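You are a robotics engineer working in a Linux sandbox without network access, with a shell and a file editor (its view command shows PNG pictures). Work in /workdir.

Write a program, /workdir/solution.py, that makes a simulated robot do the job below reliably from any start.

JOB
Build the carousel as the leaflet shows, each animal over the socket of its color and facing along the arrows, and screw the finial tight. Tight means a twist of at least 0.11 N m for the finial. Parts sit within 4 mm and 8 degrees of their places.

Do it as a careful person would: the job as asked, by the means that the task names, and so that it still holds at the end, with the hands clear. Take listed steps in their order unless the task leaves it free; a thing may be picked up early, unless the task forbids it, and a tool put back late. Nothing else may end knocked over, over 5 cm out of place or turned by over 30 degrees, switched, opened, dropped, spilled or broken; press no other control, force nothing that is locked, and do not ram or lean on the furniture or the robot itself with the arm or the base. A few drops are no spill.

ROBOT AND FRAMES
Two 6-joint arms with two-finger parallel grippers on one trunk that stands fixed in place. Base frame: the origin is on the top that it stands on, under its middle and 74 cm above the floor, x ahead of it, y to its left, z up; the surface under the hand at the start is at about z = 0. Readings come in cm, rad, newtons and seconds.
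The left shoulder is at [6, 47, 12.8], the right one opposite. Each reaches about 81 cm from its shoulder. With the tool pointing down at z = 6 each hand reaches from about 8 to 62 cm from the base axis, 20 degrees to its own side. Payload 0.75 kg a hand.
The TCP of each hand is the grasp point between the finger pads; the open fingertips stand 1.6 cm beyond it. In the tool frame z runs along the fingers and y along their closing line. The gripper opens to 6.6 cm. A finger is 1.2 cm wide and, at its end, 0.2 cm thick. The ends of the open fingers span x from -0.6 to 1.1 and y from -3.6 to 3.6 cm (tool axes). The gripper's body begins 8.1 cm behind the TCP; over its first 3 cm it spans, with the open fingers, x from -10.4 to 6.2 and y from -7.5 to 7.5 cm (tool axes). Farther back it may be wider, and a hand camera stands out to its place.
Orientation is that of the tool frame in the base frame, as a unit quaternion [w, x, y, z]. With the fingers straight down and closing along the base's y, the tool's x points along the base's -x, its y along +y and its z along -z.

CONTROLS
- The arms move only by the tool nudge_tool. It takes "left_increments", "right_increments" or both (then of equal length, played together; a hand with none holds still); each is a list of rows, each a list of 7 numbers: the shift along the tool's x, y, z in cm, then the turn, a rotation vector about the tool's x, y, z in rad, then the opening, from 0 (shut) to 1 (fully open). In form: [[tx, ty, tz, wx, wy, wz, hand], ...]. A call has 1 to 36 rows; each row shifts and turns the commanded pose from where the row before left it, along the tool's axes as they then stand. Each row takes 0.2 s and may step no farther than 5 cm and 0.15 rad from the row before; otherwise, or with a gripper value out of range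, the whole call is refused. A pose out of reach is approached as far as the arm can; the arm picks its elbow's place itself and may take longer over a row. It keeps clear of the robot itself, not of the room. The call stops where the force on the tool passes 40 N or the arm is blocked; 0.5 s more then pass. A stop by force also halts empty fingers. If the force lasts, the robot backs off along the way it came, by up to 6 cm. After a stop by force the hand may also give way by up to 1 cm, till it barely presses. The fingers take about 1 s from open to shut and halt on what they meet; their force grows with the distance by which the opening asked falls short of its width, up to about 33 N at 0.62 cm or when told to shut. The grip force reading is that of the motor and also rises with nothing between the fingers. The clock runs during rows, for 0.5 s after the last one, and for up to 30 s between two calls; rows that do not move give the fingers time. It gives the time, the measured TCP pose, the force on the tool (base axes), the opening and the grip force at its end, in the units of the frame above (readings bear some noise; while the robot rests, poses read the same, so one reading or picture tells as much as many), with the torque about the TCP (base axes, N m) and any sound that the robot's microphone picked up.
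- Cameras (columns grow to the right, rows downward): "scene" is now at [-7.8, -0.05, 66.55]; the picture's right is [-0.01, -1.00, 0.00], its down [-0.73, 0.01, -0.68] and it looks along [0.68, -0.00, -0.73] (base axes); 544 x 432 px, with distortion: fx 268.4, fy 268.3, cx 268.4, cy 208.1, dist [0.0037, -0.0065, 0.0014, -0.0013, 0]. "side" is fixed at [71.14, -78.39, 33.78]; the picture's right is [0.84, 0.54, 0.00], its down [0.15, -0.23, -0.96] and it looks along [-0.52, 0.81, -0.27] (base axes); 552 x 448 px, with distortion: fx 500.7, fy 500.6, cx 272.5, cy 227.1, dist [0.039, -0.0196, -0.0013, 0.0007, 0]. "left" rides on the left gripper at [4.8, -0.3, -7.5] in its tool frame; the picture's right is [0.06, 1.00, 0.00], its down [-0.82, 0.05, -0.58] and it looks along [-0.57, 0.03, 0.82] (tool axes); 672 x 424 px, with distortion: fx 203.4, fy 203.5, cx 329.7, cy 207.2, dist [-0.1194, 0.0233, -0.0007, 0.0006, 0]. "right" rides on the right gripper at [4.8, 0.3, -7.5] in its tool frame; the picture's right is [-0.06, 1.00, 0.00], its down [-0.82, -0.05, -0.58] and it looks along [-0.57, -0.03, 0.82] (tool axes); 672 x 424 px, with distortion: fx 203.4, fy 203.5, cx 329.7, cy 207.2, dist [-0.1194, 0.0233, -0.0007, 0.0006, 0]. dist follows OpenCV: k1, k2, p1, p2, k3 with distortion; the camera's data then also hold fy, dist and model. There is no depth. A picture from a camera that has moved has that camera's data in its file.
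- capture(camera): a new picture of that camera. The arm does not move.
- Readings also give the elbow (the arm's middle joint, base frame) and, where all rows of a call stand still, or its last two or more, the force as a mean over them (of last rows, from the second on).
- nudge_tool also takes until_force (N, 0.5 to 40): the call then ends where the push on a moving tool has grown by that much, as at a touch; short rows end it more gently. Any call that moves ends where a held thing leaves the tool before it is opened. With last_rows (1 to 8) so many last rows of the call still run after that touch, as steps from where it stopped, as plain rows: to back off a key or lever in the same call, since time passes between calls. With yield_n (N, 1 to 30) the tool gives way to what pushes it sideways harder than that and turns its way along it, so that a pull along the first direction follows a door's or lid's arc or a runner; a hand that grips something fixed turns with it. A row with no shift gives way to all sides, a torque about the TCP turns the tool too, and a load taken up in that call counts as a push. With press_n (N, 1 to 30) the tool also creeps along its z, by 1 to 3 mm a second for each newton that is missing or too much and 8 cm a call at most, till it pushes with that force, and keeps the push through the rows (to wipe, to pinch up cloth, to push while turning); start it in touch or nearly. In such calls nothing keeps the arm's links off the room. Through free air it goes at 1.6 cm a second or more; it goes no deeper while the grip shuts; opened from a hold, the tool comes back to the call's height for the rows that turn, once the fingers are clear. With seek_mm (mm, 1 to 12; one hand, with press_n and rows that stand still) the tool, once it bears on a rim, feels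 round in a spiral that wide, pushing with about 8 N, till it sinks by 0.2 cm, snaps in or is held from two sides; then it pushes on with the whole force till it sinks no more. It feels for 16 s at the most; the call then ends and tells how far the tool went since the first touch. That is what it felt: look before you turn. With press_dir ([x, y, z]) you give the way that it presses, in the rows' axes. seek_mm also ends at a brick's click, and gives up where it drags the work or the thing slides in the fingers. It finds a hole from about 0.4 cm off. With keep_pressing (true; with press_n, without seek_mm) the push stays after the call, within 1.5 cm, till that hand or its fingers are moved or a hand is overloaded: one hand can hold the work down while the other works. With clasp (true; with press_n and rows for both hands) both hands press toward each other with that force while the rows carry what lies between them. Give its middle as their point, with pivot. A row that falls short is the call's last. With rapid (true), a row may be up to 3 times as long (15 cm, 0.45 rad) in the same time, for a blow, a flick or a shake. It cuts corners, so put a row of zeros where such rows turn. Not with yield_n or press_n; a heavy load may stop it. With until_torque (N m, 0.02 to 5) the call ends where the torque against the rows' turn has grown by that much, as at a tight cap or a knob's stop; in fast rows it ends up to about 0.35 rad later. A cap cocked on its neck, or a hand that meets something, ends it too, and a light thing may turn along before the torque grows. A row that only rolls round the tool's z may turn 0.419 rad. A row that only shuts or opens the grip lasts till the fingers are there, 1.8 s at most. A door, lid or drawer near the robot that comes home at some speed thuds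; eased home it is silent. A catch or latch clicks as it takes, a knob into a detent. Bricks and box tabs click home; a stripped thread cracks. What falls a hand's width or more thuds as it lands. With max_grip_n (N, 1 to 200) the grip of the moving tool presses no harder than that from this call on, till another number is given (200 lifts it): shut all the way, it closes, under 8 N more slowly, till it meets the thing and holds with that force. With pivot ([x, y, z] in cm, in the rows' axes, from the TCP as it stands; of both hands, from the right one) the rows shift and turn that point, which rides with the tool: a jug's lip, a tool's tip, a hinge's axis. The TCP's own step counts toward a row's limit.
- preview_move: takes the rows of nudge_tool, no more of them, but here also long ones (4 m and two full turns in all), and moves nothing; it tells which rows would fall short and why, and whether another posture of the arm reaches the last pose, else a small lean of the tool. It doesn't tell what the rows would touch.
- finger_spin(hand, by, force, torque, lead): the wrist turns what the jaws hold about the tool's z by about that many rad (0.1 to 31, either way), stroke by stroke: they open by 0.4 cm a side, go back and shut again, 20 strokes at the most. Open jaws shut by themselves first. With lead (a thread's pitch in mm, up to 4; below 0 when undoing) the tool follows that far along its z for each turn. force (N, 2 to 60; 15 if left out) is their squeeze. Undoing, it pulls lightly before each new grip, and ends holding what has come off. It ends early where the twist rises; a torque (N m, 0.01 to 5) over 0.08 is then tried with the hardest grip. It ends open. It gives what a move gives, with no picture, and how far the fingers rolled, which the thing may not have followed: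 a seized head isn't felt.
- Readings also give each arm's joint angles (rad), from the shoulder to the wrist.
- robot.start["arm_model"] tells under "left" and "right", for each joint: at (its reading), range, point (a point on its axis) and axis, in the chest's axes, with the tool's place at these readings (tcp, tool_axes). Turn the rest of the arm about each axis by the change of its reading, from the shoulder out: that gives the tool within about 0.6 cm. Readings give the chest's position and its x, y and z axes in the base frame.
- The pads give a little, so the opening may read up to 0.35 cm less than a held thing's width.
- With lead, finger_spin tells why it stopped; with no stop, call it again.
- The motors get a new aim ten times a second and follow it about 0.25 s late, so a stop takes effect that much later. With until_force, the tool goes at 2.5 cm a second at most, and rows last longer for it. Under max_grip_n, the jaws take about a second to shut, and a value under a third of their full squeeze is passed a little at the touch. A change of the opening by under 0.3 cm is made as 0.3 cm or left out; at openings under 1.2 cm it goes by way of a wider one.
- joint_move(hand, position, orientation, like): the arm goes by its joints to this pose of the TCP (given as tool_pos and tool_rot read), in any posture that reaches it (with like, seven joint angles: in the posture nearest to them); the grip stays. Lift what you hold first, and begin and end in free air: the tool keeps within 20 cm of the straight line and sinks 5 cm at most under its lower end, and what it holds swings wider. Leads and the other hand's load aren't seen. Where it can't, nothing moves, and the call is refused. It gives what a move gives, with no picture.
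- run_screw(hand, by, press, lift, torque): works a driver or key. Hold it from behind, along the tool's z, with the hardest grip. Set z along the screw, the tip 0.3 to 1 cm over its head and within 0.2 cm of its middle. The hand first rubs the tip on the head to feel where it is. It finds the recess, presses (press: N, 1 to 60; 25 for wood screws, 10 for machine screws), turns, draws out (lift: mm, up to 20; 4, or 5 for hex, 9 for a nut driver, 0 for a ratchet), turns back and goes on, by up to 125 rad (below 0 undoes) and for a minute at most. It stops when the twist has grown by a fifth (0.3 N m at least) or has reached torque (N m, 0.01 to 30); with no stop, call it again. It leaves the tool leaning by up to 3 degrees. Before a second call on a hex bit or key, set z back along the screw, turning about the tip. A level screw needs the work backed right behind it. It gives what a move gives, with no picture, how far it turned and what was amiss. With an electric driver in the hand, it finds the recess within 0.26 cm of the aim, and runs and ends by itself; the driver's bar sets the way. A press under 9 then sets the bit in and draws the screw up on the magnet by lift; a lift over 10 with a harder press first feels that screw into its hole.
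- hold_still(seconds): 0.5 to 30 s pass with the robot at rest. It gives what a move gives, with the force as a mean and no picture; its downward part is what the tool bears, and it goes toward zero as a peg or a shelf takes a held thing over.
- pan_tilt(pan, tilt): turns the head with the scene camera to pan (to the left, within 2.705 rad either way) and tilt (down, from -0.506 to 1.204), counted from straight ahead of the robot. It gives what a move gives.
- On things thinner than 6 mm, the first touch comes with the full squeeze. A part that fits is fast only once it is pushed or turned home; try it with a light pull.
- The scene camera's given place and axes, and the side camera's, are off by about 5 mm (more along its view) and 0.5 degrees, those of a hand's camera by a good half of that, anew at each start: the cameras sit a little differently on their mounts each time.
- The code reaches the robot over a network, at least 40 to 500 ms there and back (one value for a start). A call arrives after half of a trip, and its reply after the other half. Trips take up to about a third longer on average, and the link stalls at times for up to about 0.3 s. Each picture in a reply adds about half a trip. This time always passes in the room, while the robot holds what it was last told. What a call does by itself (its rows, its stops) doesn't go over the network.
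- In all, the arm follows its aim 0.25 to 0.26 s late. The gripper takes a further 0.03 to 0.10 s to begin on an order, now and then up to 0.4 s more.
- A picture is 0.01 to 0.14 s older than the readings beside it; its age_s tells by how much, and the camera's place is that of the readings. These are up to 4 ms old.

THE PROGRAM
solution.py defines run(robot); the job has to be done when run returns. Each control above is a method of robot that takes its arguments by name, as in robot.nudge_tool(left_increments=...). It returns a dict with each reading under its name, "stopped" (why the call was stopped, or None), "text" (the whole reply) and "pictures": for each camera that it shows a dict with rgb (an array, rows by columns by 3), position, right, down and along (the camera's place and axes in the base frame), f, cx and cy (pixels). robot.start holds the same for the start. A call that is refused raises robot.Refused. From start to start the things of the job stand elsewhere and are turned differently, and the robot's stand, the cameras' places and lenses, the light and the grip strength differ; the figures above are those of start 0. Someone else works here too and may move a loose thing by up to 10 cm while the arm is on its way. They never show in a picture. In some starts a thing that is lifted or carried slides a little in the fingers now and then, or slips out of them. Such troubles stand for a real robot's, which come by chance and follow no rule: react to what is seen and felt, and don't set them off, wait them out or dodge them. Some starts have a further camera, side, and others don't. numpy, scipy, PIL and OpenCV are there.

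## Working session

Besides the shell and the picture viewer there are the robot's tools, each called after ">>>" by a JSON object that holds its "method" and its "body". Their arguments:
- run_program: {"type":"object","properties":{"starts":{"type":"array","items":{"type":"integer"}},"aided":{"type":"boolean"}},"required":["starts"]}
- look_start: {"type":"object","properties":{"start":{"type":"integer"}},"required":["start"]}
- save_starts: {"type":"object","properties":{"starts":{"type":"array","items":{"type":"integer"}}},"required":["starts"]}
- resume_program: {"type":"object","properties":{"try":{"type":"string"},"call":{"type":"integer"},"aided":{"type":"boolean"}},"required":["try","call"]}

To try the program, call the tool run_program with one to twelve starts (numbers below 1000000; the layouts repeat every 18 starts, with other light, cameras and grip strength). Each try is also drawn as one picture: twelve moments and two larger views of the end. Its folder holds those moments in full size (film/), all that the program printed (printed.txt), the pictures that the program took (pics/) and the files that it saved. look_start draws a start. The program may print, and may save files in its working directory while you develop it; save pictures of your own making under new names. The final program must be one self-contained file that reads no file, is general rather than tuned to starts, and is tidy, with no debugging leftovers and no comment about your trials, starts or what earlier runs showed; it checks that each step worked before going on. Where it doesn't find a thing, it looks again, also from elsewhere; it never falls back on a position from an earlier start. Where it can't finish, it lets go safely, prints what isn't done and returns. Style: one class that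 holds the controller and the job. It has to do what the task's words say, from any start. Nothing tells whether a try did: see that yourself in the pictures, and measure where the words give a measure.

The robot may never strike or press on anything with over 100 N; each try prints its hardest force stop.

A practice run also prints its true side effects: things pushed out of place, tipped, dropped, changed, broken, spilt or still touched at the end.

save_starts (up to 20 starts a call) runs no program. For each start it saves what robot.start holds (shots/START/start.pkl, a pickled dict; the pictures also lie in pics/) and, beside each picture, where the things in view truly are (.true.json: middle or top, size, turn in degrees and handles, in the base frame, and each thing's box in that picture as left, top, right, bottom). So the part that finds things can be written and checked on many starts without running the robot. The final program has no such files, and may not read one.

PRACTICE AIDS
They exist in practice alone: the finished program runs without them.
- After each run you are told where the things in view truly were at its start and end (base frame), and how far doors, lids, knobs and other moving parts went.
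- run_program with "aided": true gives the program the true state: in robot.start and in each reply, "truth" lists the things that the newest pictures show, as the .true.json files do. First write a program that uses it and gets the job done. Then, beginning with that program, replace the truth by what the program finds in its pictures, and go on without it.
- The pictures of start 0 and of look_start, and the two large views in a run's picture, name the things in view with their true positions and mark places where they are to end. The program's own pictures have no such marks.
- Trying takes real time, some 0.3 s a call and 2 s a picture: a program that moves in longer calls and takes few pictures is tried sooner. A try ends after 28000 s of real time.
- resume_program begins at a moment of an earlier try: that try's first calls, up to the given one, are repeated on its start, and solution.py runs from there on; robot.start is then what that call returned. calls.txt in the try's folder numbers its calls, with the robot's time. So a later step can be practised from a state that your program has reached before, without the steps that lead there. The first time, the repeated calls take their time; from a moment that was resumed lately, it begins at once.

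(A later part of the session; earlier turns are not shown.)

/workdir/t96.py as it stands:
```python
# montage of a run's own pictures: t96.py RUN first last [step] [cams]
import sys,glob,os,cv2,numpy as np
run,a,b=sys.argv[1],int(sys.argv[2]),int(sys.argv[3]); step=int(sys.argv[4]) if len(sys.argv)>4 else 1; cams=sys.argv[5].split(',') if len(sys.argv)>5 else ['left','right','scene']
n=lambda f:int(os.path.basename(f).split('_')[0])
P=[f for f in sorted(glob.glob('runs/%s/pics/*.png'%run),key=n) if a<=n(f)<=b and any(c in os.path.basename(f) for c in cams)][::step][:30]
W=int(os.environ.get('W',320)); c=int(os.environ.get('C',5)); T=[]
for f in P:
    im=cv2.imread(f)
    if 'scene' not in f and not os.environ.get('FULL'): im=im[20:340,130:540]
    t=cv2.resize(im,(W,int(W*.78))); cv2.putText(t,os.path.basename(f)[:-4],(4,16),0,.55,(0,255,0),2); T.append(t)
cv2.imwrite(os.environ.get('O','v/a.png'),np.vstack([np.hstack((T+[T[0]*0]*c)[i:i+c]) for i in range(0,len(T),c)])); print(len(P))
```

View /workdir/runs/039_start1297/film.png

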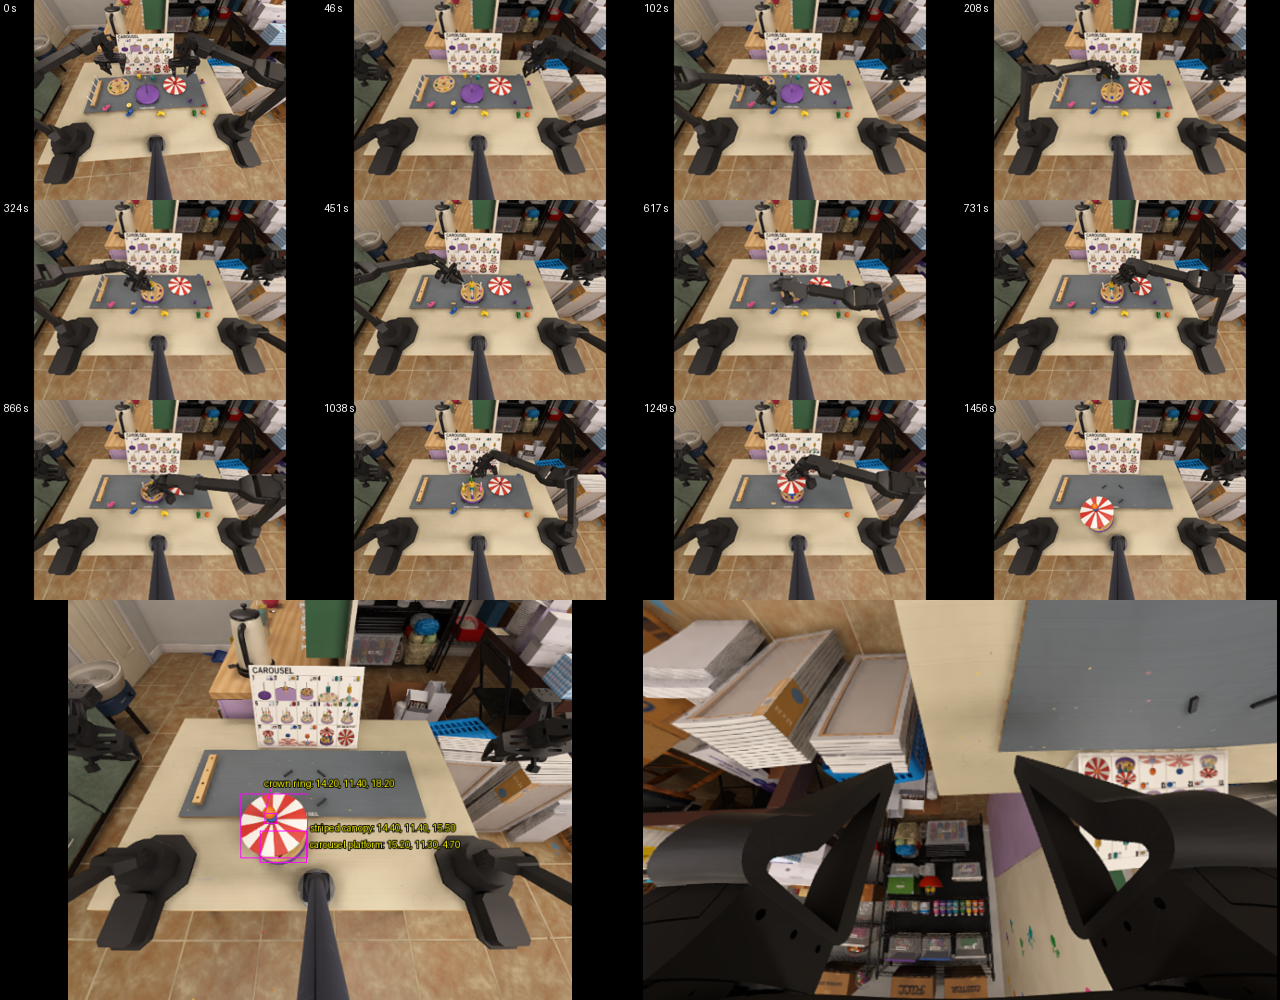

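View /workdir/runs/039_start8108/film.png

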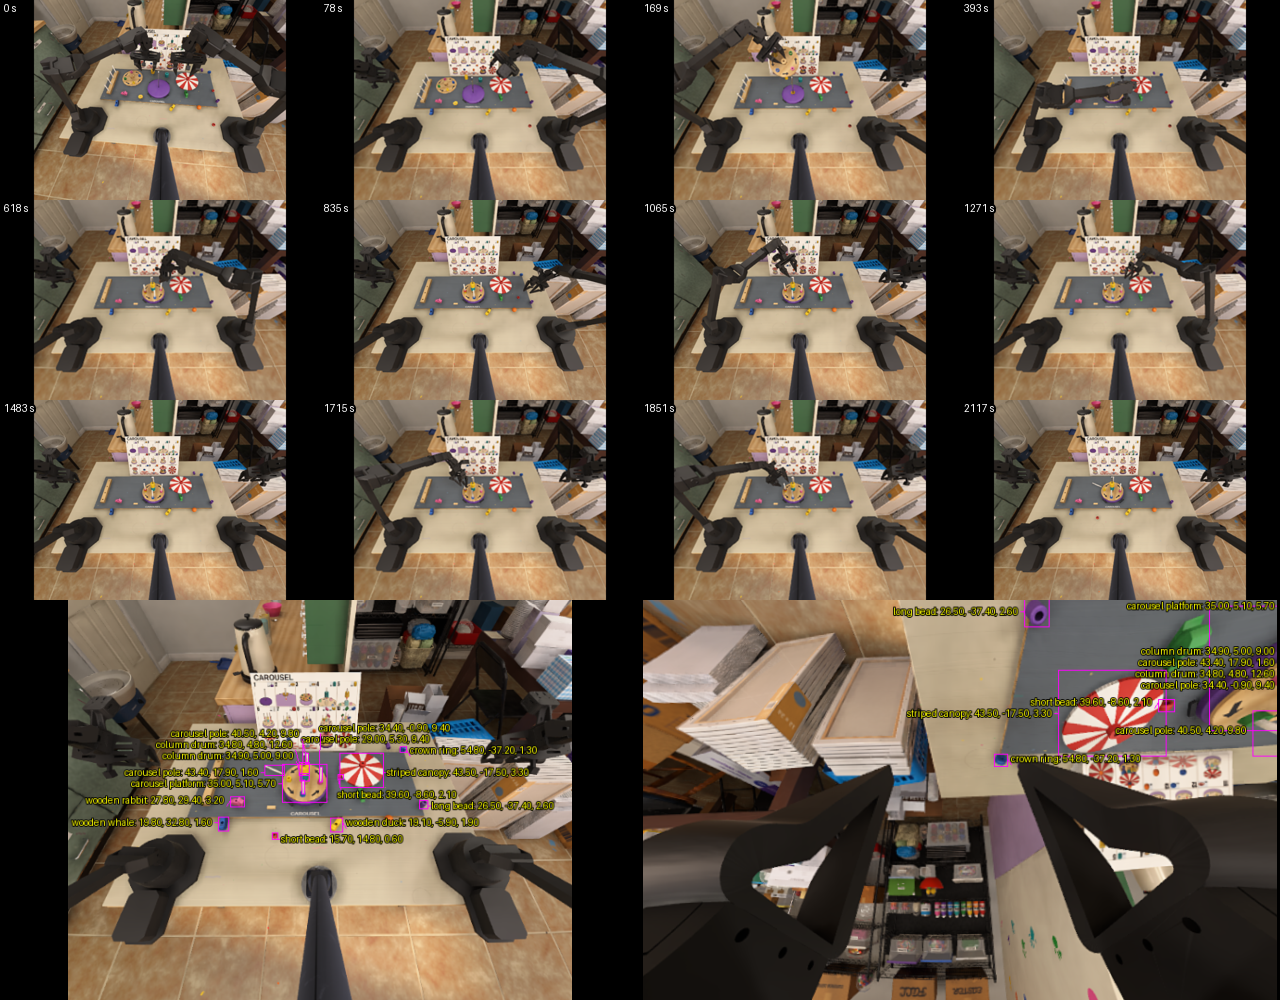

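```bash
cd /workdir; awk '$1>=868' runs/039_start1297/calls.txt | cut -c1-90 | tr '\n' ';' | cut -c1-2200; echo; O=v/a.png W=260 C=6 python3 t96.py 039_start1297 850 940 1 left,right,scene; O=v/b.png W=260 C=6 python3 t96.py 039_start8108 330 520 2 left,right; ls runs/039_start8108/pics/*.png | wc -l; sed -n '/    def glide/,$p' src/d_motion.py
```

```text
868 1369.1 s joint_move;869 1370.3 s nudge_tool;870 1371.7 s nudge_tool;871 1372.7 s nudge_tool;872 1373.5 s joint_move;873 1374.7 s nudge_tool;874 1376.1 s nudge_tool;875 1377.1 s nudge_tool;876 1378.0 s joint_move;877 1379.3 s nudge_tool;878 1380.7 s nudge_tool;879 1381.8 s nudge_tool;880 1382.6 s joint_move;881 1383.8 s nudge_tool;882 1385.3 s nudge_tool;883 1386.4 s nudge_tool;884 1387.2 s joint_move;885 1388.5 s nudge_tool;886 1389.9 s nudge_tool;887 1391.0 s nudge_tool;888 1391.8 s joint_move;889 1393.0 s nudge_tool;890 1394.5 s nudge_tool;891 1395.5 s nudge_tool;892 1396.3 s joint_move;893 1397.6 s nudge_tool;894 1399.1 s nudge_tool;895 1400.1 s nudge_tool;896 1401.0 s joint_move;897 1402.2 s nudge_tool;898 1403.7 s nudge_tool;899 1404.7 s nudge_tool;900 1405.5 s joint_move;901 1406.7 s nudge_tool;902 1408.2 s nudge_tool;903 1409.2 s nudge_tool;904 1410.1 s joint_move;905 1411.3 s nudge_tool;906 1412.8 s nudge_tool;907 1413.8 s nudge_tool;908 1414.6 s joint_move;909 1415.8 s nudge_tool;910 1417.3 s nudge_tool;911 1418.5 s nudge_tool;912 1419.3 s joint_move;913 1420.5 s nudge_tool;914 1422.0 s nudge_tool;915 1423.0 s nudge_tool;916 1423.9 s joint_move;917 1425.1 s nudge_tool;918 1426.7 s nudge_tool;919 1427.7 s nudge_tool;920 1428.7 s joint_move;921 1429.9 s nudge_tool;922 1431.3 s nudge_tool;923 1432.4 s nudge_tool;924 1433.2 s joint_move;925 1434.4 s nudge_tool;926 1436.0 s nudge_tool;927 1437.0 s nudge_tool;928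 1437.9 s joint_move;929 1439.1 s nudge_tool;930 1440.6 s nudge_tool;931 1441.6 s nudge_tool;932 1442.4 s joint_move;933 1443.7 s nudge_tool;934 1445.2 s nudge_tool;935 1446.2 s nudge_tool;936 1447.1 s joint_move;937 1448.3 s nudge_tool;938 1449.6 s nudge_tool;939 1450.8 s nudge_tool;940 1455.6 s nudge_tool;

13
16
399
    def glide(self, arm, path, speed=1.0, free=True, **options):
        """Follows joint angles, leading each joint by its play; in free air, also learns how the joints sag."""
        if arm.adrift:
            self.anchor(arm)
        reached, command, ways, commands = arm.joints, arm.command, np.zeros(6), []
        for goal in np.atleast_2d(path):
            moving = np.abs(goal - reached) > 0.0012
            ways = np.where(moving, np.sign(goal - reached), ways)
            command = np.where(moving, goal - arm.offsets - arm.sag + ways * PLAY, command)
            reached = np.where(moving, goal, reached)
            commands.append(np.clip(command, LOWEST, HIGHEST))
        self.drive(arm, commands, speed, **options)
        if free:
            sag = np.clip(arm.reading - arm.command + ways * PLAY, -0.06, 0.06)
            arm.sag = np.where(ways != 0, sag, arm.sag)

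    def line(self, arm, goal, start=None, joints=None):
        """Joint angles along the tool's straight way to a pose."""
        start = self.tool(arm) if start is None else start
        step = untwist(inverse(start) @ goal)
        count = int(length(step[:3]) / 1.5 + length(step[3:]) / 0.1) + 1
        path = self.solve(arm, np.array([start @ twist(step * k / count) for k in range(1, count + 1)]))[0]
        path[:, 5] = np.unwrap(np.r_[(arm.joints if joints is None else joints)[5], path[:, 5]])[1:]
        return path

    def slide(self, arm, goal, speed=1.0, tolerance=None):
        """Moves straight to a pose; with a tolerance, corrects until the tool is read there."""
        self.glide(arm, self.line(arm, goal), speed)
        for _ in range(4 if tolerance else 0):
            start = self.tool(arm)[:3, 3]
            miss = length(goal[:3, 3] - start)
            landed = arm.force[2] > 13 and start[2] > goal[2, 3] + 0.1
            if landed and miss > 0.55:
                raise Setback(f"the {arm.name} hand has come down on something")
            if landed or miss < tolerance:
                break
            self.glide(arm, self.line(arm, goal)[-1])
            if miss > max(0.6, 4 * length(self.tool(arm)[:3, 3] - start)):
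                raise Setback(f"something is in the way of the {arm.name} hand")

    def rise(self, arm, height):
        """Lifts the tool straight up, as far as the arm reaches."""
        goals = shift(np.outer(np.linspace(height, 0.5, 8), UP)) @ self.tool(arm)
        reached = self.solve(arm, goals)[1] > 0
        if reached.any():
            self.slide(arm, goals[reached.argmax()], speed=1.5)

    def grip(self, arm, opening, **options):
        arm.opening = float(np.clip(opening, 0, WIDEST))
        self.play(arm, np.tile(arm.command, (2, 1)), **options)

    # ---- keeping clear

    def solids(self, without=None, floors=True):
        result = self.fixtures + FLOORS * floors
        for thing in self.things:
            if thing is without:
                continue
            if thing.seated and thing.shape is CANOPY:
                result.append(solid(lathe([(CANOPY.radius, 0), (CANOPY.radius, thing.pose[2, 3])]), True))
            if thing.sure or thing.shape.rounded:
                result += [solid(piece, thing.shape.rounded, thing.pose) for piece in thing.shape.bounds]
            else:
                result.append(solid(lathe([(3, 0), (3, 4)]), True, thing.pose))
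        return result

    def clearance(self, arm, joints, balls, solids):
        return self.gaps(arm, joints, balls, solids).min(-1)

    def gaps(self, arm, joints, balls, solids, horizon=9.0):
        """How far the forearm, and balls that ride with the tool, stay from the solids."""
        poses = self.tool(arm, joints)
        elbow = spot_of(arm.base @ turn(Z, joints[..., 0]) @ turn(Y, joints[..., 1]), UPPER_ARM)
        wrist = spot_of(poses, -HAND * UP)
        forearm = wrist[..., None, :] + np.linspace(0.1, 0.7, 6)[:, None] * (elbow - wrist)[..., None, :]
        points = np.concatenate([carry(poses, balls[:, :3]), forearm], -2)
        return distance(solids, points, horizon) - np.r_[balls[:, 3], np.full(6, 4.0)]

    def bulk(self, arm):
        """Balls that cover the gripper and what it holds."""
        if arm.load is None:
            return hand_balls(max(arm.opening, arm.width))
        shape = arm.load.shape
        points = np.concatenate([shape.middle + (shape.corners[::2] - shape.middle) * scale for scale in (1, 0.66, 0.33)])
        return np.vstack([hand_balls(arm.width), np.c_[carry(arm.hold, points), np.full(len(points), 0.1)]])

    def raised(self, arm, joints, rise, radius):
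        """Joint angles that lift the tool and draw the wrist in, turning the tool as little as can be."""
        now, height = unbend(joints)
        height = min(height + rise, 50)
        inward = now - min(now, radius, np.sqrt((WRIST_REACH - 1) ** 2 - height ** 2))
        step = spot_of(turn(Z, joints[0]), (-inward, 0, height - unbend(joints)[1]))
        result = joints + wrap(backward(shift(step) @ forward(joints)) - joints)
        return np.clip(result, LOWEST + arm.offsets + 0.03, HIGHEST + arm.offsets - 0.03)

    def travel(self, arm, goal, margin=2.0, opening=None):
        """Gets the other arm out of the way and goes to joint angles; a new opening is taken once there is room for it."""
        for other in self.arms:
            if other is not arm and not other.parked:
                self.park(other)
        if opening and self.clearance(arm, arm.joints, hand_balls(opening), self.solids()) > 0.4:
            arm.opening = opening
        self.cross(arm, goal, margin)
        if opening and arm.opening != opening:
            self.grip(arm, opening)

    def cross(self, arm, goal, margin):
        """Goes to joint angles by the lowest way that keeps a margin from everything.

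        Toward either end, the margin shrinks for just those solids that are close to that end.
        """
        if arm.load is None and np.abs(arm.sag - SAG).max() > 0.025:
            arm.sag, arm.adrift = SAG, True
        balls, ends, groups = self.bulk(arm), np.array([arm.joints, goal]), [[]]
        for body in self.solids(arm.load):
            if self.clearance(arm, ends, balls, [body]).min() < margin + 0.25:
                groups.append([body])
            else:
                groups[0].append(body)
        gaps, tips = np.array([self.clearance(arm, ends, balls, group) for group in groups]), self.tool(arm, ends)[:, :3, 3]
        climbs = [[[self.raised(arm, end, max(0, level - tip[2]) * share, radius if share == 1 else WRIST_REACH)
                    for share in (0.25, 0.5, 0.75, 1) if level] for level, radius in LEVELS] for end, tip in zip(ends, tips)]
        least, way = np.inf, None
        for up, down in sorted(product(range(len(LEVELS)), repeat=2), key=lambda pair: (pair[0] != pair[1], sum(pair))):
            corners = [ends[0], *climbs[0][up], *climbs[1][down][::-1], goal]
            path = np.concatenate([np.linspace(a, b, int(np.abs(b - a) @ [40, 40, 35, 12, 14, 8]) + 2)[1:]
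                                   for a, b in zip(corners, corners[1:])])
            away = length(self.tool(arm, path)[:, None, :3, 3] - tips)
            needed = np.minimum(margin, (gaps[:, None] - 0.25 + 0.12 * away).min(2))
            room = np.array([self.clearance(arm, path, balls, group) for group in groups])
            risk = np.sum(np.maximum(0, needed - room) * np.exp(-2 * room))
            if risk < least and np.all(room.min(1) > np.minimum(0.3, gaps.min(1)) - 0.3):
                least, way = risk, path
            if least < 0.01:
                break
        if way is None:
            raise Setback(f"the {arm.name} arm has no clear way")
        self.glide(arm, way, speed=3.0 if arm.load else 4.0)

    def park(self, arm):
        self.cross(arm, PARKED, 3.0)
        arm.parked = True

    # ---- calibration

    def look(self, arm):
        picture = self.robot.capture(camera=arm.name)["pictures"][arm.name]
        reading = backward(inverse(arm.shoulder) @ picture_pose(picture) @ inverse(CAMERA_MOUNT[arm.name]))
        arm.view = self.hand_view(arm, picture, reading, arm.width)
        return arm.view

    def hand_view(self, arm, picture, reading, width):
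        tool = self.tool(arm, reading + arm.offsets)
        view = make_view(picture, tool @ arm.mount, arm.gain)
        view.tool, view.reading = tool, reading
        fingers, dark = silhouette(view, finger_pieces(width), tool), (view.hsv[..., 2] < 0.3) & (view.hsv[..., 1] < 0.5)
        view.free = ~widen(~widen(~fingers, 3) | widen(fingers, 6) & dark, 2)
        return view

    def viewpoint(self, arm, target, attitude, span, angle=14 * DEG):
        """Tool poses that show a target just beyond the fingertips, `span` from the camera."""
        ahead = arm.mount[:3, 3] + span * np.array([-np.sin(angle), 0, np.cos(angle)])
        return shift(target) @ attitude @ shift(-ahead)

    def bearing(self, arm, spot):
        return heading(np.asarray(spot)[..., :2] - arm.base[:2, 3])

    def find_board(self):
        """Finds the work board with the head camera and makes it the world's frame."""
        for pan, tilt in ((0, 1.0), (0, 0.8), (0.4, 0.9), (-0.4, 0.9)):
            self.robot.pan_tilt(pan=pan, tilt=tilt)
            picture = self.robot.capture(camera="scene")["pictures"]["scene"]
            view = make_view(picture, picture_pose(picture), np.ones(3))
            for blob in find_blobs(view, "purple", 600)[:3]:
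                guess = shift(np.r_[ground(view, [centroid(blob)], 2.2)[0, :2], 0])
                self.head_gain = self.balance([view], guess)
                view = make_view(picture, view.pose, self.head_gain)
                step, share = align([(view, BOARD), (view, BASE)],
                                    lambda x: [inverse(view.pose @ twist(x[3:])) @ guess @ twist([*x[:2], 0, 0, 0, x[2]])] * 2,
                                    [3, 3, 0.2] + [0.4] * 3 + [0.006] * 3, (16, 10, 6, 4, 3, 2))
                if share > 0.5:
                    return guess @ twist([*step[:2], 0, 0, 0, step[2]])
        raise Setback("the work board is not in view")

    @staticmethod
    def balance(views, board):
        """Color gains that give the board its own color."""
        samples = np.concatenate([view.picture["rgb"][silhouette(view, BOARD.pieces, board) & view.free][::7] for view in views])
        samples = samples[(np.ptp(samples, axis=1) < 0.4 * samples.max(1)) & (samples.max(1) < 185)]
        return BOARD_COLOR * 255 / np.median(samples, 0)

    def calibrate(self, arm):
        """Finds the joints' offsets and the camera's true mount from pictures of the board."""
        views = []
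        for (x, y), azimuth, tilt, roll in CALIBRATION_VIEWS:
            target = (x, y * arm.side, 2.6)
            attitude = aim(self.bearing(arm, target) + azimuth * DEG * arm.side, (tilt + np.arange(0, 25, 4)) * DEG, roll * DEG)
            joints, room = self.solve(arm, self.viewpoint(arm, target, attitude, np.array(36 if y == 0 else 28)))
            usable = (room > 0.05) & (self.clearance(arm, joints, self.bulk(arm), self.solids()) > 4)
            if usable.any():
                self.travel(arm, joints[usable.argmax()], margin=4.5)
                views.append(self.look(arm))
        arm.gain = self.balance(views, np.eye(4))
        views = [self.hand_view(arm, view.picture, view.reading, arm.width) for view in views]
        readings, base = np.array([view.reading for view in views]), arm.base
        spread = np.r_[[0.04] * 6, 0.8, 0.8, 0.25, [0.002] * 3, [0.3] * 3, [0.006] * 3]

        def cameras(x):
            return base @ twist(x[6:12]) @ forward(readings + x[:6]) @ CAMERA_MOUNT[arm.name] @ twist(x[12:])

        values = np.zeros(len(spread))
        for _ in range(3):
            marks = {}
            for k, (view, camera) in enumerate(zip(views, cameras(values))):
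                view.pose = camera
                expected, blobs = silhouette(view, BASE.pieces, np.eye(4)) & view.free, find_blobs(view, "purple", 2500)
                if blobs and 0.6 < blobs[0].sum() / max(1, expected.sum()) < 1.6:
                    marks[k] = project(view, [BASE.middle])[0] + centroid(blobs[0]) - centroid(expected)
            if len(marks) < 3:
                raise Setback(f"the {arm.name} camera does not show the base")
            values = least_squares(lambda x: np.r_[x / spread, np.concatenate(
                [pixels(views[k], spot_of(inverse(cameras(x)[k]), BASE.middle)) - mark for k, mark in marks.items()]) / 3],
                values, loss="soft_l1").x
        values, share = align([(view, shape) for view in views for shape in (BOARD, BASE)],
                              lambda x: np.repeat(inverse(cameras(x)), 2, 0), spread, (14, 9, 6, 4, 3, 2, 2), values)
        if share < 0.45:
            raise Setback(f"the {arm.name} camera's pictures do not fit the board")
        arm.offsets, arm.base = values[:6], base @ twist(values[6:12])
        arm.mount, arm.joints = CAMERA_MOUNT[arm.name] @ twist(values[12:]), arm.reading + values[:6]
        return share

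    def prepare(self):
        """Clears the view, finds the board and calibrates both arms."""
        for arm in self.arms:
            lifted = self.solve(arm, shift([-3, 0, 32 - self.tool(arm)[2, 3]]) @ self.tool(arm))[0]
            lifted = np.minimum(lifted, HIGHEST - 0.1)
            self.glide(arm, [lifted, np.r_[0, lifted[1:]], PARKED], speed=4)
            arm.parked = True
        self.things = []
        self.to_world = to_world = inverse(self.find_board())
        self.fixtures = FIXTURES + [solid(lathe([(6, 0), (6, 7)]), True, to_world),
                                    solid(block((-8, -3, 0), (3, 3, 70)), False, to_world)]
        for arm in self.arms:
            arm.base = to_world @ arm.shoulder
            self.fixtures += [solid(lathe([(radius, low), (radius, high)]), True, arm.base) for radius, low, high in PEDESTAL]
        for spot in RACK_SPOTS:
            self.note(POLE, shift(spot), True)
        self.note(WASHER, shift(WASHER_SPOT), True)
        for arm in self.arms:
            self.calibrate(arm)
```

View /workdir/v/a.png

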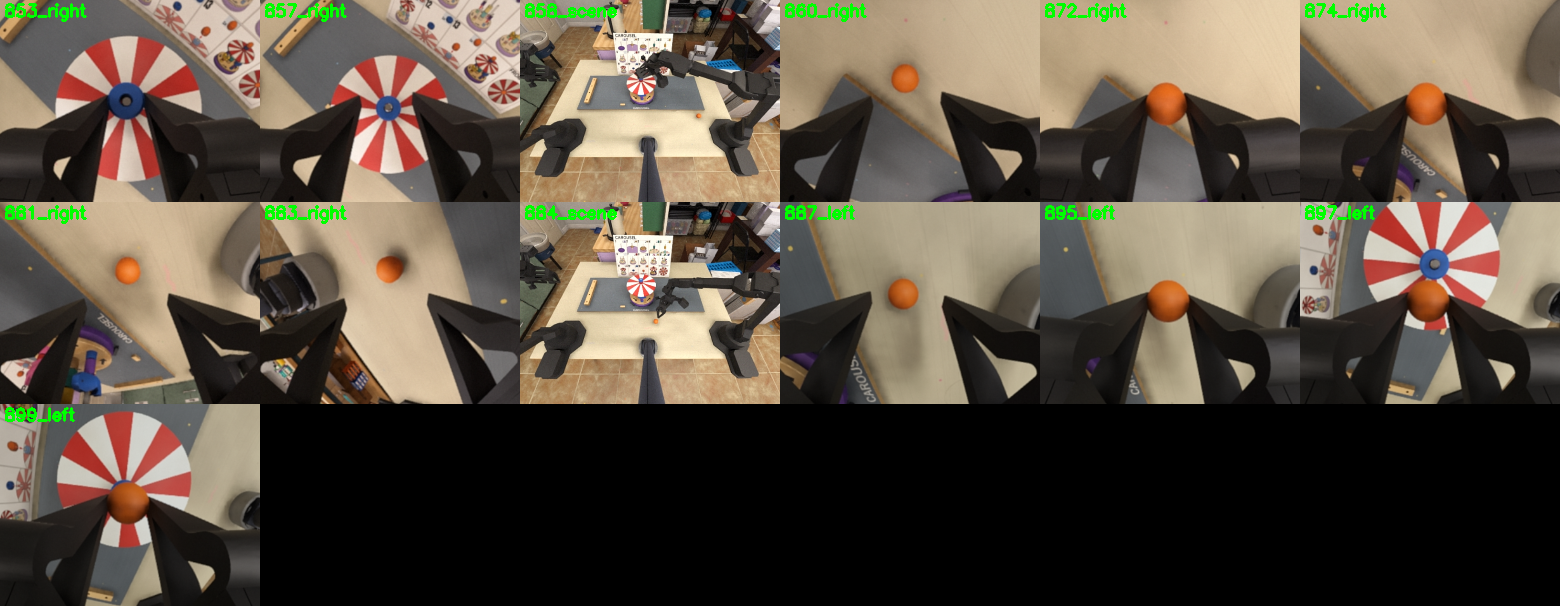

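View /workdir/v/b.png

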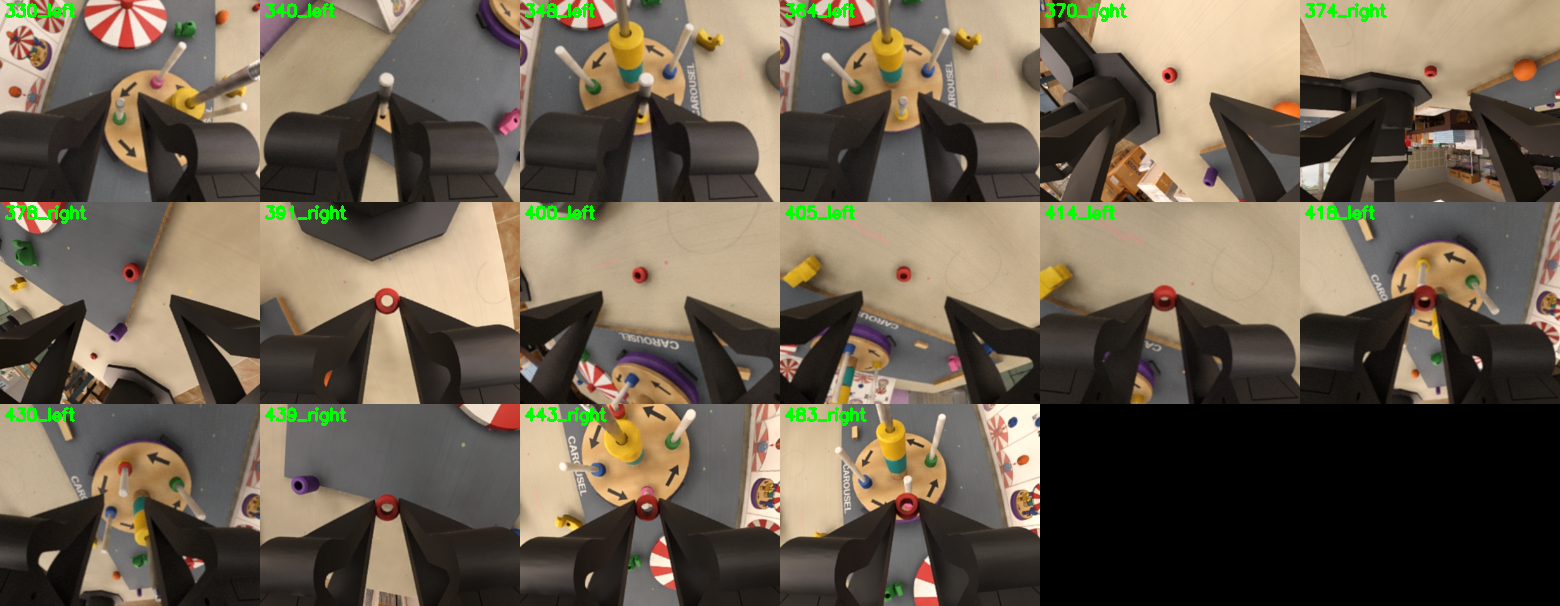

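```bash
cd /workdir; awk '$1>=835 && $1<=872' runs/039_start1297/calls.txt | cut -c1-90 | sed 's/nudge_tool/n/' | tr '\n' ';' | cut -c1-2200; echo; grep -c capture runs/039_start1297/calls.txt; grep capture runs/039_start1297/calls.txt | tail -3; sed -n '/    def take\|    def play\|    def drive\|    def anchor\|    def read/,/    def glide/p' src/d_motion.py | head -90; grep -n "^MOVES\|^DABS\|^DECK_SPOTS\|^SEARCH_SPOTS" -A1 src/*.py; ls runs/039_start8108/pics/*.png | xargs -n1 basename | sort -n | awk -F_ '$1>440' | sed 's/.png//;s/_right/r/;s/_left/l/;s/_scene/s/' | tr '\n' ' '
```

```text
835 1313.6 s capture;836 1318.3 s n;837 1323.1 s n;838 1323.2 s capture;839 1324.6 s n;840 1325.8 s n;841 1326.9 s n;842 1327.7 s n;843 1328.5 s n;844 1329.9 s n;845 1331.3 s n;846 1331.4 s capture;847 1335.1 s n;848 1335.2 s capture;849 1336.8 s n;850 1337.0 s capture;851 1337.8 s n;852 1338.8 s n;853 1340.3 s n;854 1342.1 s n;855 1344.5 s n;856 1347.4 s n;857 1350.0 s n;858 1351.9 s n;859 1353.2 s n;860 1354.0 s joint_move;861 1355.0 s n;862 1362.6 s n;863 1363.7 s n;864 1364.5 s joint_move;865 1365.7 s n;866 1367.2 s n;867 1368.2 s n;868 1369.1 s joint_move;869 1370.3 s n;870 1371.7 s n;871 1372.7 s n;872 1373.5 s joint_move;

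199
846 1331.4 s capture
848 1335.2 s capture
850 1337.0 s capture
    def read(self, reply):
        for arm in self.arms:
            w, x, y, z = reply[arm.name + "_tool_rot"]
            pose = shift(reply[arm.name + "_tool_pos"])
            pose[:3, :3] = Rotation.from_quat([x, y, z, w]).as_matrix()
            arm.reading = backward(inverse(arm.shoulder) @ pose)
            arm.joints = arm.reading + arm.offsets
            arm.width, arm.force, arm.posture = (reply[f"{arm.name}_{key}"] for key in ("width", "force", "joint angles"))
        return reply

    @staticmethod
    def tool(arm, joints=None):
        return arm.base @ forward(arm.joints if joints is None else joints)

    @staticmethod
    def solve(arm, poses):
        """Joint angles for tool poses, and how far each stays within the arm's limits (below 0: outside)."""
        local = inverse(arm.base) @ poses
        joints = backward(local)
        joints[..., 5] = wrap(joints[..., 5] - arm.offsets[5]) + arm.offsets[5]
        read = joints - arm.offsets
        room = np.minimum(read - LOWEST, HIGHEST - read).min(-1)
        room = np.minimum(room, (read[..., 2] - UPPER_BEND - 0.2) / 2)
        return joints, np.minimum(room, (WRIST_REACH - length(spot_of(local, -HAND * UP))) / 10)

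    def drive(self, arm, commands, speed, **options):
        """Sends joint commands as rows of tool steps, at most `speed` cm each."""
        corners = np.vstack([arm.command, commands])
        marks = np.linspace(0, len(corners) - 1, 40 * len(corners))
        dense = np.stack([np.interp(marks, np.arange(len(corners)), column) for column in corners.T], 1)
        poses = forward(dense)
        turns = np.arccos(np.clip((np.einsum("nij,nij->n", poses[1:, :3, :3], poses[:-1, :3, :3]) - 1) / 2, -1, 1))
        effort = np.max([length(np.diff(poses[:, :3, 3], axis=0)) / speed, turns / min(0.14, 0.07 * speed),
                         np.abs(np.diff(dense, axis=0)).max(1) / 0.16], 0)
        effort = np.r_[0, np.cumsum(effort + 1e-9)]
        marks = np.linspace(0, effort[-1], int(effort[-1]) + 2)
        waypoints = np.stack([np.interp(marks, effort, column) for column in dense.T], 1)
        self.play(arm, waypoints[1:], **options)

    def play(self, arm, commands, **options):
        """Sends joint commands, one a row."""
        arm.parked = False
        for first in range(0, len(commands), 36):
            poses = forward(np.vstack([arm.command, commands[first:first + 36]]))
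            rows = [[*map(float, untwist(step)), float(arm.opening / WIDEST)] for step in inverse(poses[:-1]) @ poses[1:]]
            reply = self.read(self.robot.nudge_tool(**{arm.name + "_increments": rows}, **options))
            arm.command = commands[first + len(rows) - 1]
            if reply["stopped"] or "out of reach" in reply["text"] or np.abs(wrap(arm.reading - arm.command)).max() > 0.2:
                arm.command, arm.adrift = arm.reading, True
                raise Setback(f"the {arm.name} arm stopped: {reply['stopped'] or 'short of its goal'}")

    def anchor(self, arm):
        """Gives the arm an absolute aim where it stands, so that its command is known exactly."""
        joints = np.clip(arm.reading - arm.sag, LOWEST, HIGHEST)
        pose = arm.shoulder @ forward(joints)
        x, y, z, w = Rotation.from_matrix(pose[:3, :3]).as_quat().tolist()
        with suppress(self.robot.Refused):
            reply = self.read(self.robot.joint_move(hand=arm.name, position=pose[:3, 3].tolist(), orientation=[w, x, y, z],
                                                    like=list(map(float, arm.posture))))
            arm.command, arm.adrift = joints, bool(reply["stopped"])

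    def glide(self, arm, path, speed=1.0, free=True, **options):
src/d_motion.py:22:SEARCH_SPOTS = [(x, y * side, 2.0) for side in (1, -1) for x, y in ((-8, 8), (9, 9), (8, 30), (-16, 28))]
src/d_motion.py:23:DECK_SPOTS = shift(carry(turn(Z, np.pi / 4), lathe([(4.8, 4.6)], sides=4)))  # where a part that has fallen on the platform is sought
src/d_motion.py-24-LOOKING_HEIGHT = 8.0  # keeps a searching hand above whatever may lie on the table unnoticed
--
src/d_motion.py:29:DABS = (5, 6, 7, 7)  # how often a held part is dabbed at its mouth after each sighting
src/d_motion.py-30-EMPTY = 0.25  # shut fingers that read less than this hold nothing
src/d_motion.py:31:MOVES = 20  # how many moves one step may take
src/d_motion.py-32-
441r 443r 481r 483r 485r 523r 526r 573r 579r 581r 584r 586r 587s 589r 599r 601r 603r 640s 642r 644r 646r 649r 652s 654l 656l 658l 660l 662l 665l 667l 670r 672r 674r 676r 678r 680r 682r 685r 687r 689r 691r 693r 695r 698l 700l 702l 704l 706l 708l 710l 713l 715l 717l 719l 721l 723s 726s 728l 730l 732l 734l 736l 738l 740l 743r 745r 747r 749r 751r 753r 755r 757r 759r 761r 764r 766r 768r 771l 773l 775l 777l 779l 782l 784l 786l 789l 791l 793l 795l 797s 801s 803l 805l 807l 809l 811l 813l 815l 818r 820r 822r 824r 826r 828r 830r 832r 834r 837r 839r 842l 844l 846l 848l 850l 852l 854l 856l 858l 860l 862l 864l 866s 869s 871l 873l 875l 877l 880l 882l 884l 887r 889r 891r 893r 895r 897r 899r 901r 903r 905r 907r 910r 912r 914r 917l 919l 921l 923l 926l 928l 930l 932l 934l 936l 938l 940l 942s 946s 948l 950l 952l 954l 956l 958l 960l 963r 965r 967r 969r 971r 973r 976r 978r 980r 982r 984r 986r 988r 991r 993r 995r 998r 1000r 1002r 1005l 1007l 1009l 1011l 1013l 1015l 1017l 1019l 1021l 1023l 1025l 1027l 1029s 1033s 1035l 1037l 1039l 1041l 1043l 1045l 1047l 1050r 1052r 1054r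 1056r 1058r 1060r 1062r 1064r 1066r 1068r 1070r 1072r 1074r 1077l 1079l 1081l 1084l 1086l 1088l 1090l 1092l 1094l 1096l 1098l 1100l 1102s 1105s 1107l 1109l 1111l 1113l 1115l 1117l 1119l 1122r 1124r 1126r 1128r 1130r 1132r 1134r 1136r 1138r 1140r 1142r 1144r 1146r 1148r 1150r 1152r 1154r 1156r 1158r 1160r 1164l 1166l 1168l 1170l 1172l 1174l 1177l 1179l 1181l 1194l 1196l 1202l 1204l 1205s 1207l 1220l 1222l 1225r 1228l 1233l 1262l 1266l 1306l 1312l 1314l 1316l 1318l 
```

```bash
cd /workdir; O=v/a.png W=260 C=6 python3 t96.py 039_start8108 440 680 1 left,right; O=v/b.png W=260 C=6 python3 t96.py 039_start8108 980 1400 3 left,right;  O=v/c.png W=260 C=6 python3 t96.py 039_start113 590 800 1 left,right,scene; cat src/f_plan.py | sed -n '/def stretch/,/^    def /p;/def rests/,/^    def /p'
```

```text
30
30
14
    def stretch(self, arm, tools, rise):
        """Joint angles for tool poses, and what it costs to work there and `rise` higher so near the arm's limits."""
        joints, room = self.solve(arm, tools)
        above, higher = self.solve(arm, shift(rise * UP) @ tools)
        room = np.minimum(room, higher)
        usable = (room > 0) & (np.abs(above - joints).max(-1) < 0.3 + 0.07 * rise)
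        return joints, np.where(usable, 2 * np.exp(-np.maximum(room, 0) / 0.1) + STRAINED * (room < 0.04), np.inf)

    def crowding(self, arm, joints, widths, solids, give=0.0):
    def rests(self, thing, solids):
        """Poses in which a part may be set down on the way, each with a cost."""
        shape, reach = thing.shape, max(thing.shape.radius, thing.shape.height / 2)
        grid = np.array([(x, y, 0.0) for x in np.arange(-25, 14, 1.5) for y in np.arange(-38, 39, 1.5)])
        grid[:, 2] = [self.floor(spot) for spot in grid]
        edge = np.abs(np.max(np.abs(grid[:, :2] - BOARD.middle[:2]) - np.ptp(BOARD.corners[:, :2], axis=0) / 2, 1))
        room = np.minimum(distance(solids, grid + 0.8 * UP, 9.0 + reach), edge + 3.0) - reach
        grid, room = grid[(room > 2.5) & (edge > reach + 0.3)], room[(room > 2.5) & (edge > reach + 0.3)]
        if not len(grid):
            return np.zeros((0, 4, 4)), np.zeros(0)
        anchors = (thing.pose[:2, 3], (-18, 0), (-15, 10), (-15, -10), (0, 22), (0, -22), (8, 14), (8, -14))
        spots = grid[sorted({np.argmax(room - 0.35 * length(grid[:, :2] - anchor)) for anchor in anchors})]
        yaws = turn(Z, np.arange(12) * 30 * DEG)
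        stands = [(np.eye(4), 0.0)] if len(twins(shape)) > 1 else [(yaw, 0.0) for yaw in yaws]
        if shape is FINIAL:
            stands += [(yaw @ turn(Y, lean * DEG), 1 + lean / 30) for yaw in yaws for lean in FINIAL_FACETS
                       if (lean + 20) * DEG < lean_of(thing.pose)]
        if not shape.rounded:
            stands += [(yaw @ turn(X, lean * DEG), 0.0) for yaw in yaws for lean in (90, -90) if lean_of(thing.pose) > 0.5]
        if shape is POLE:
            stands = [(yaw @ turn(Y, np.pi / 2), 3.0) for yaw in yaws[:6]]
        poses, costs = [], []
        for spot, (attitude, cost) in product(spots, stands):
            middle = spot_of(attitude, shape.middle)
            poses.append(shift(spot - [*middle[:2], carry(attitude, shape.corners)[:, 2].min()]) @ attitude)
            costs.append(cost)
        return np.array(poses), np.array(costs)

    def plan(self, thing, station):
```

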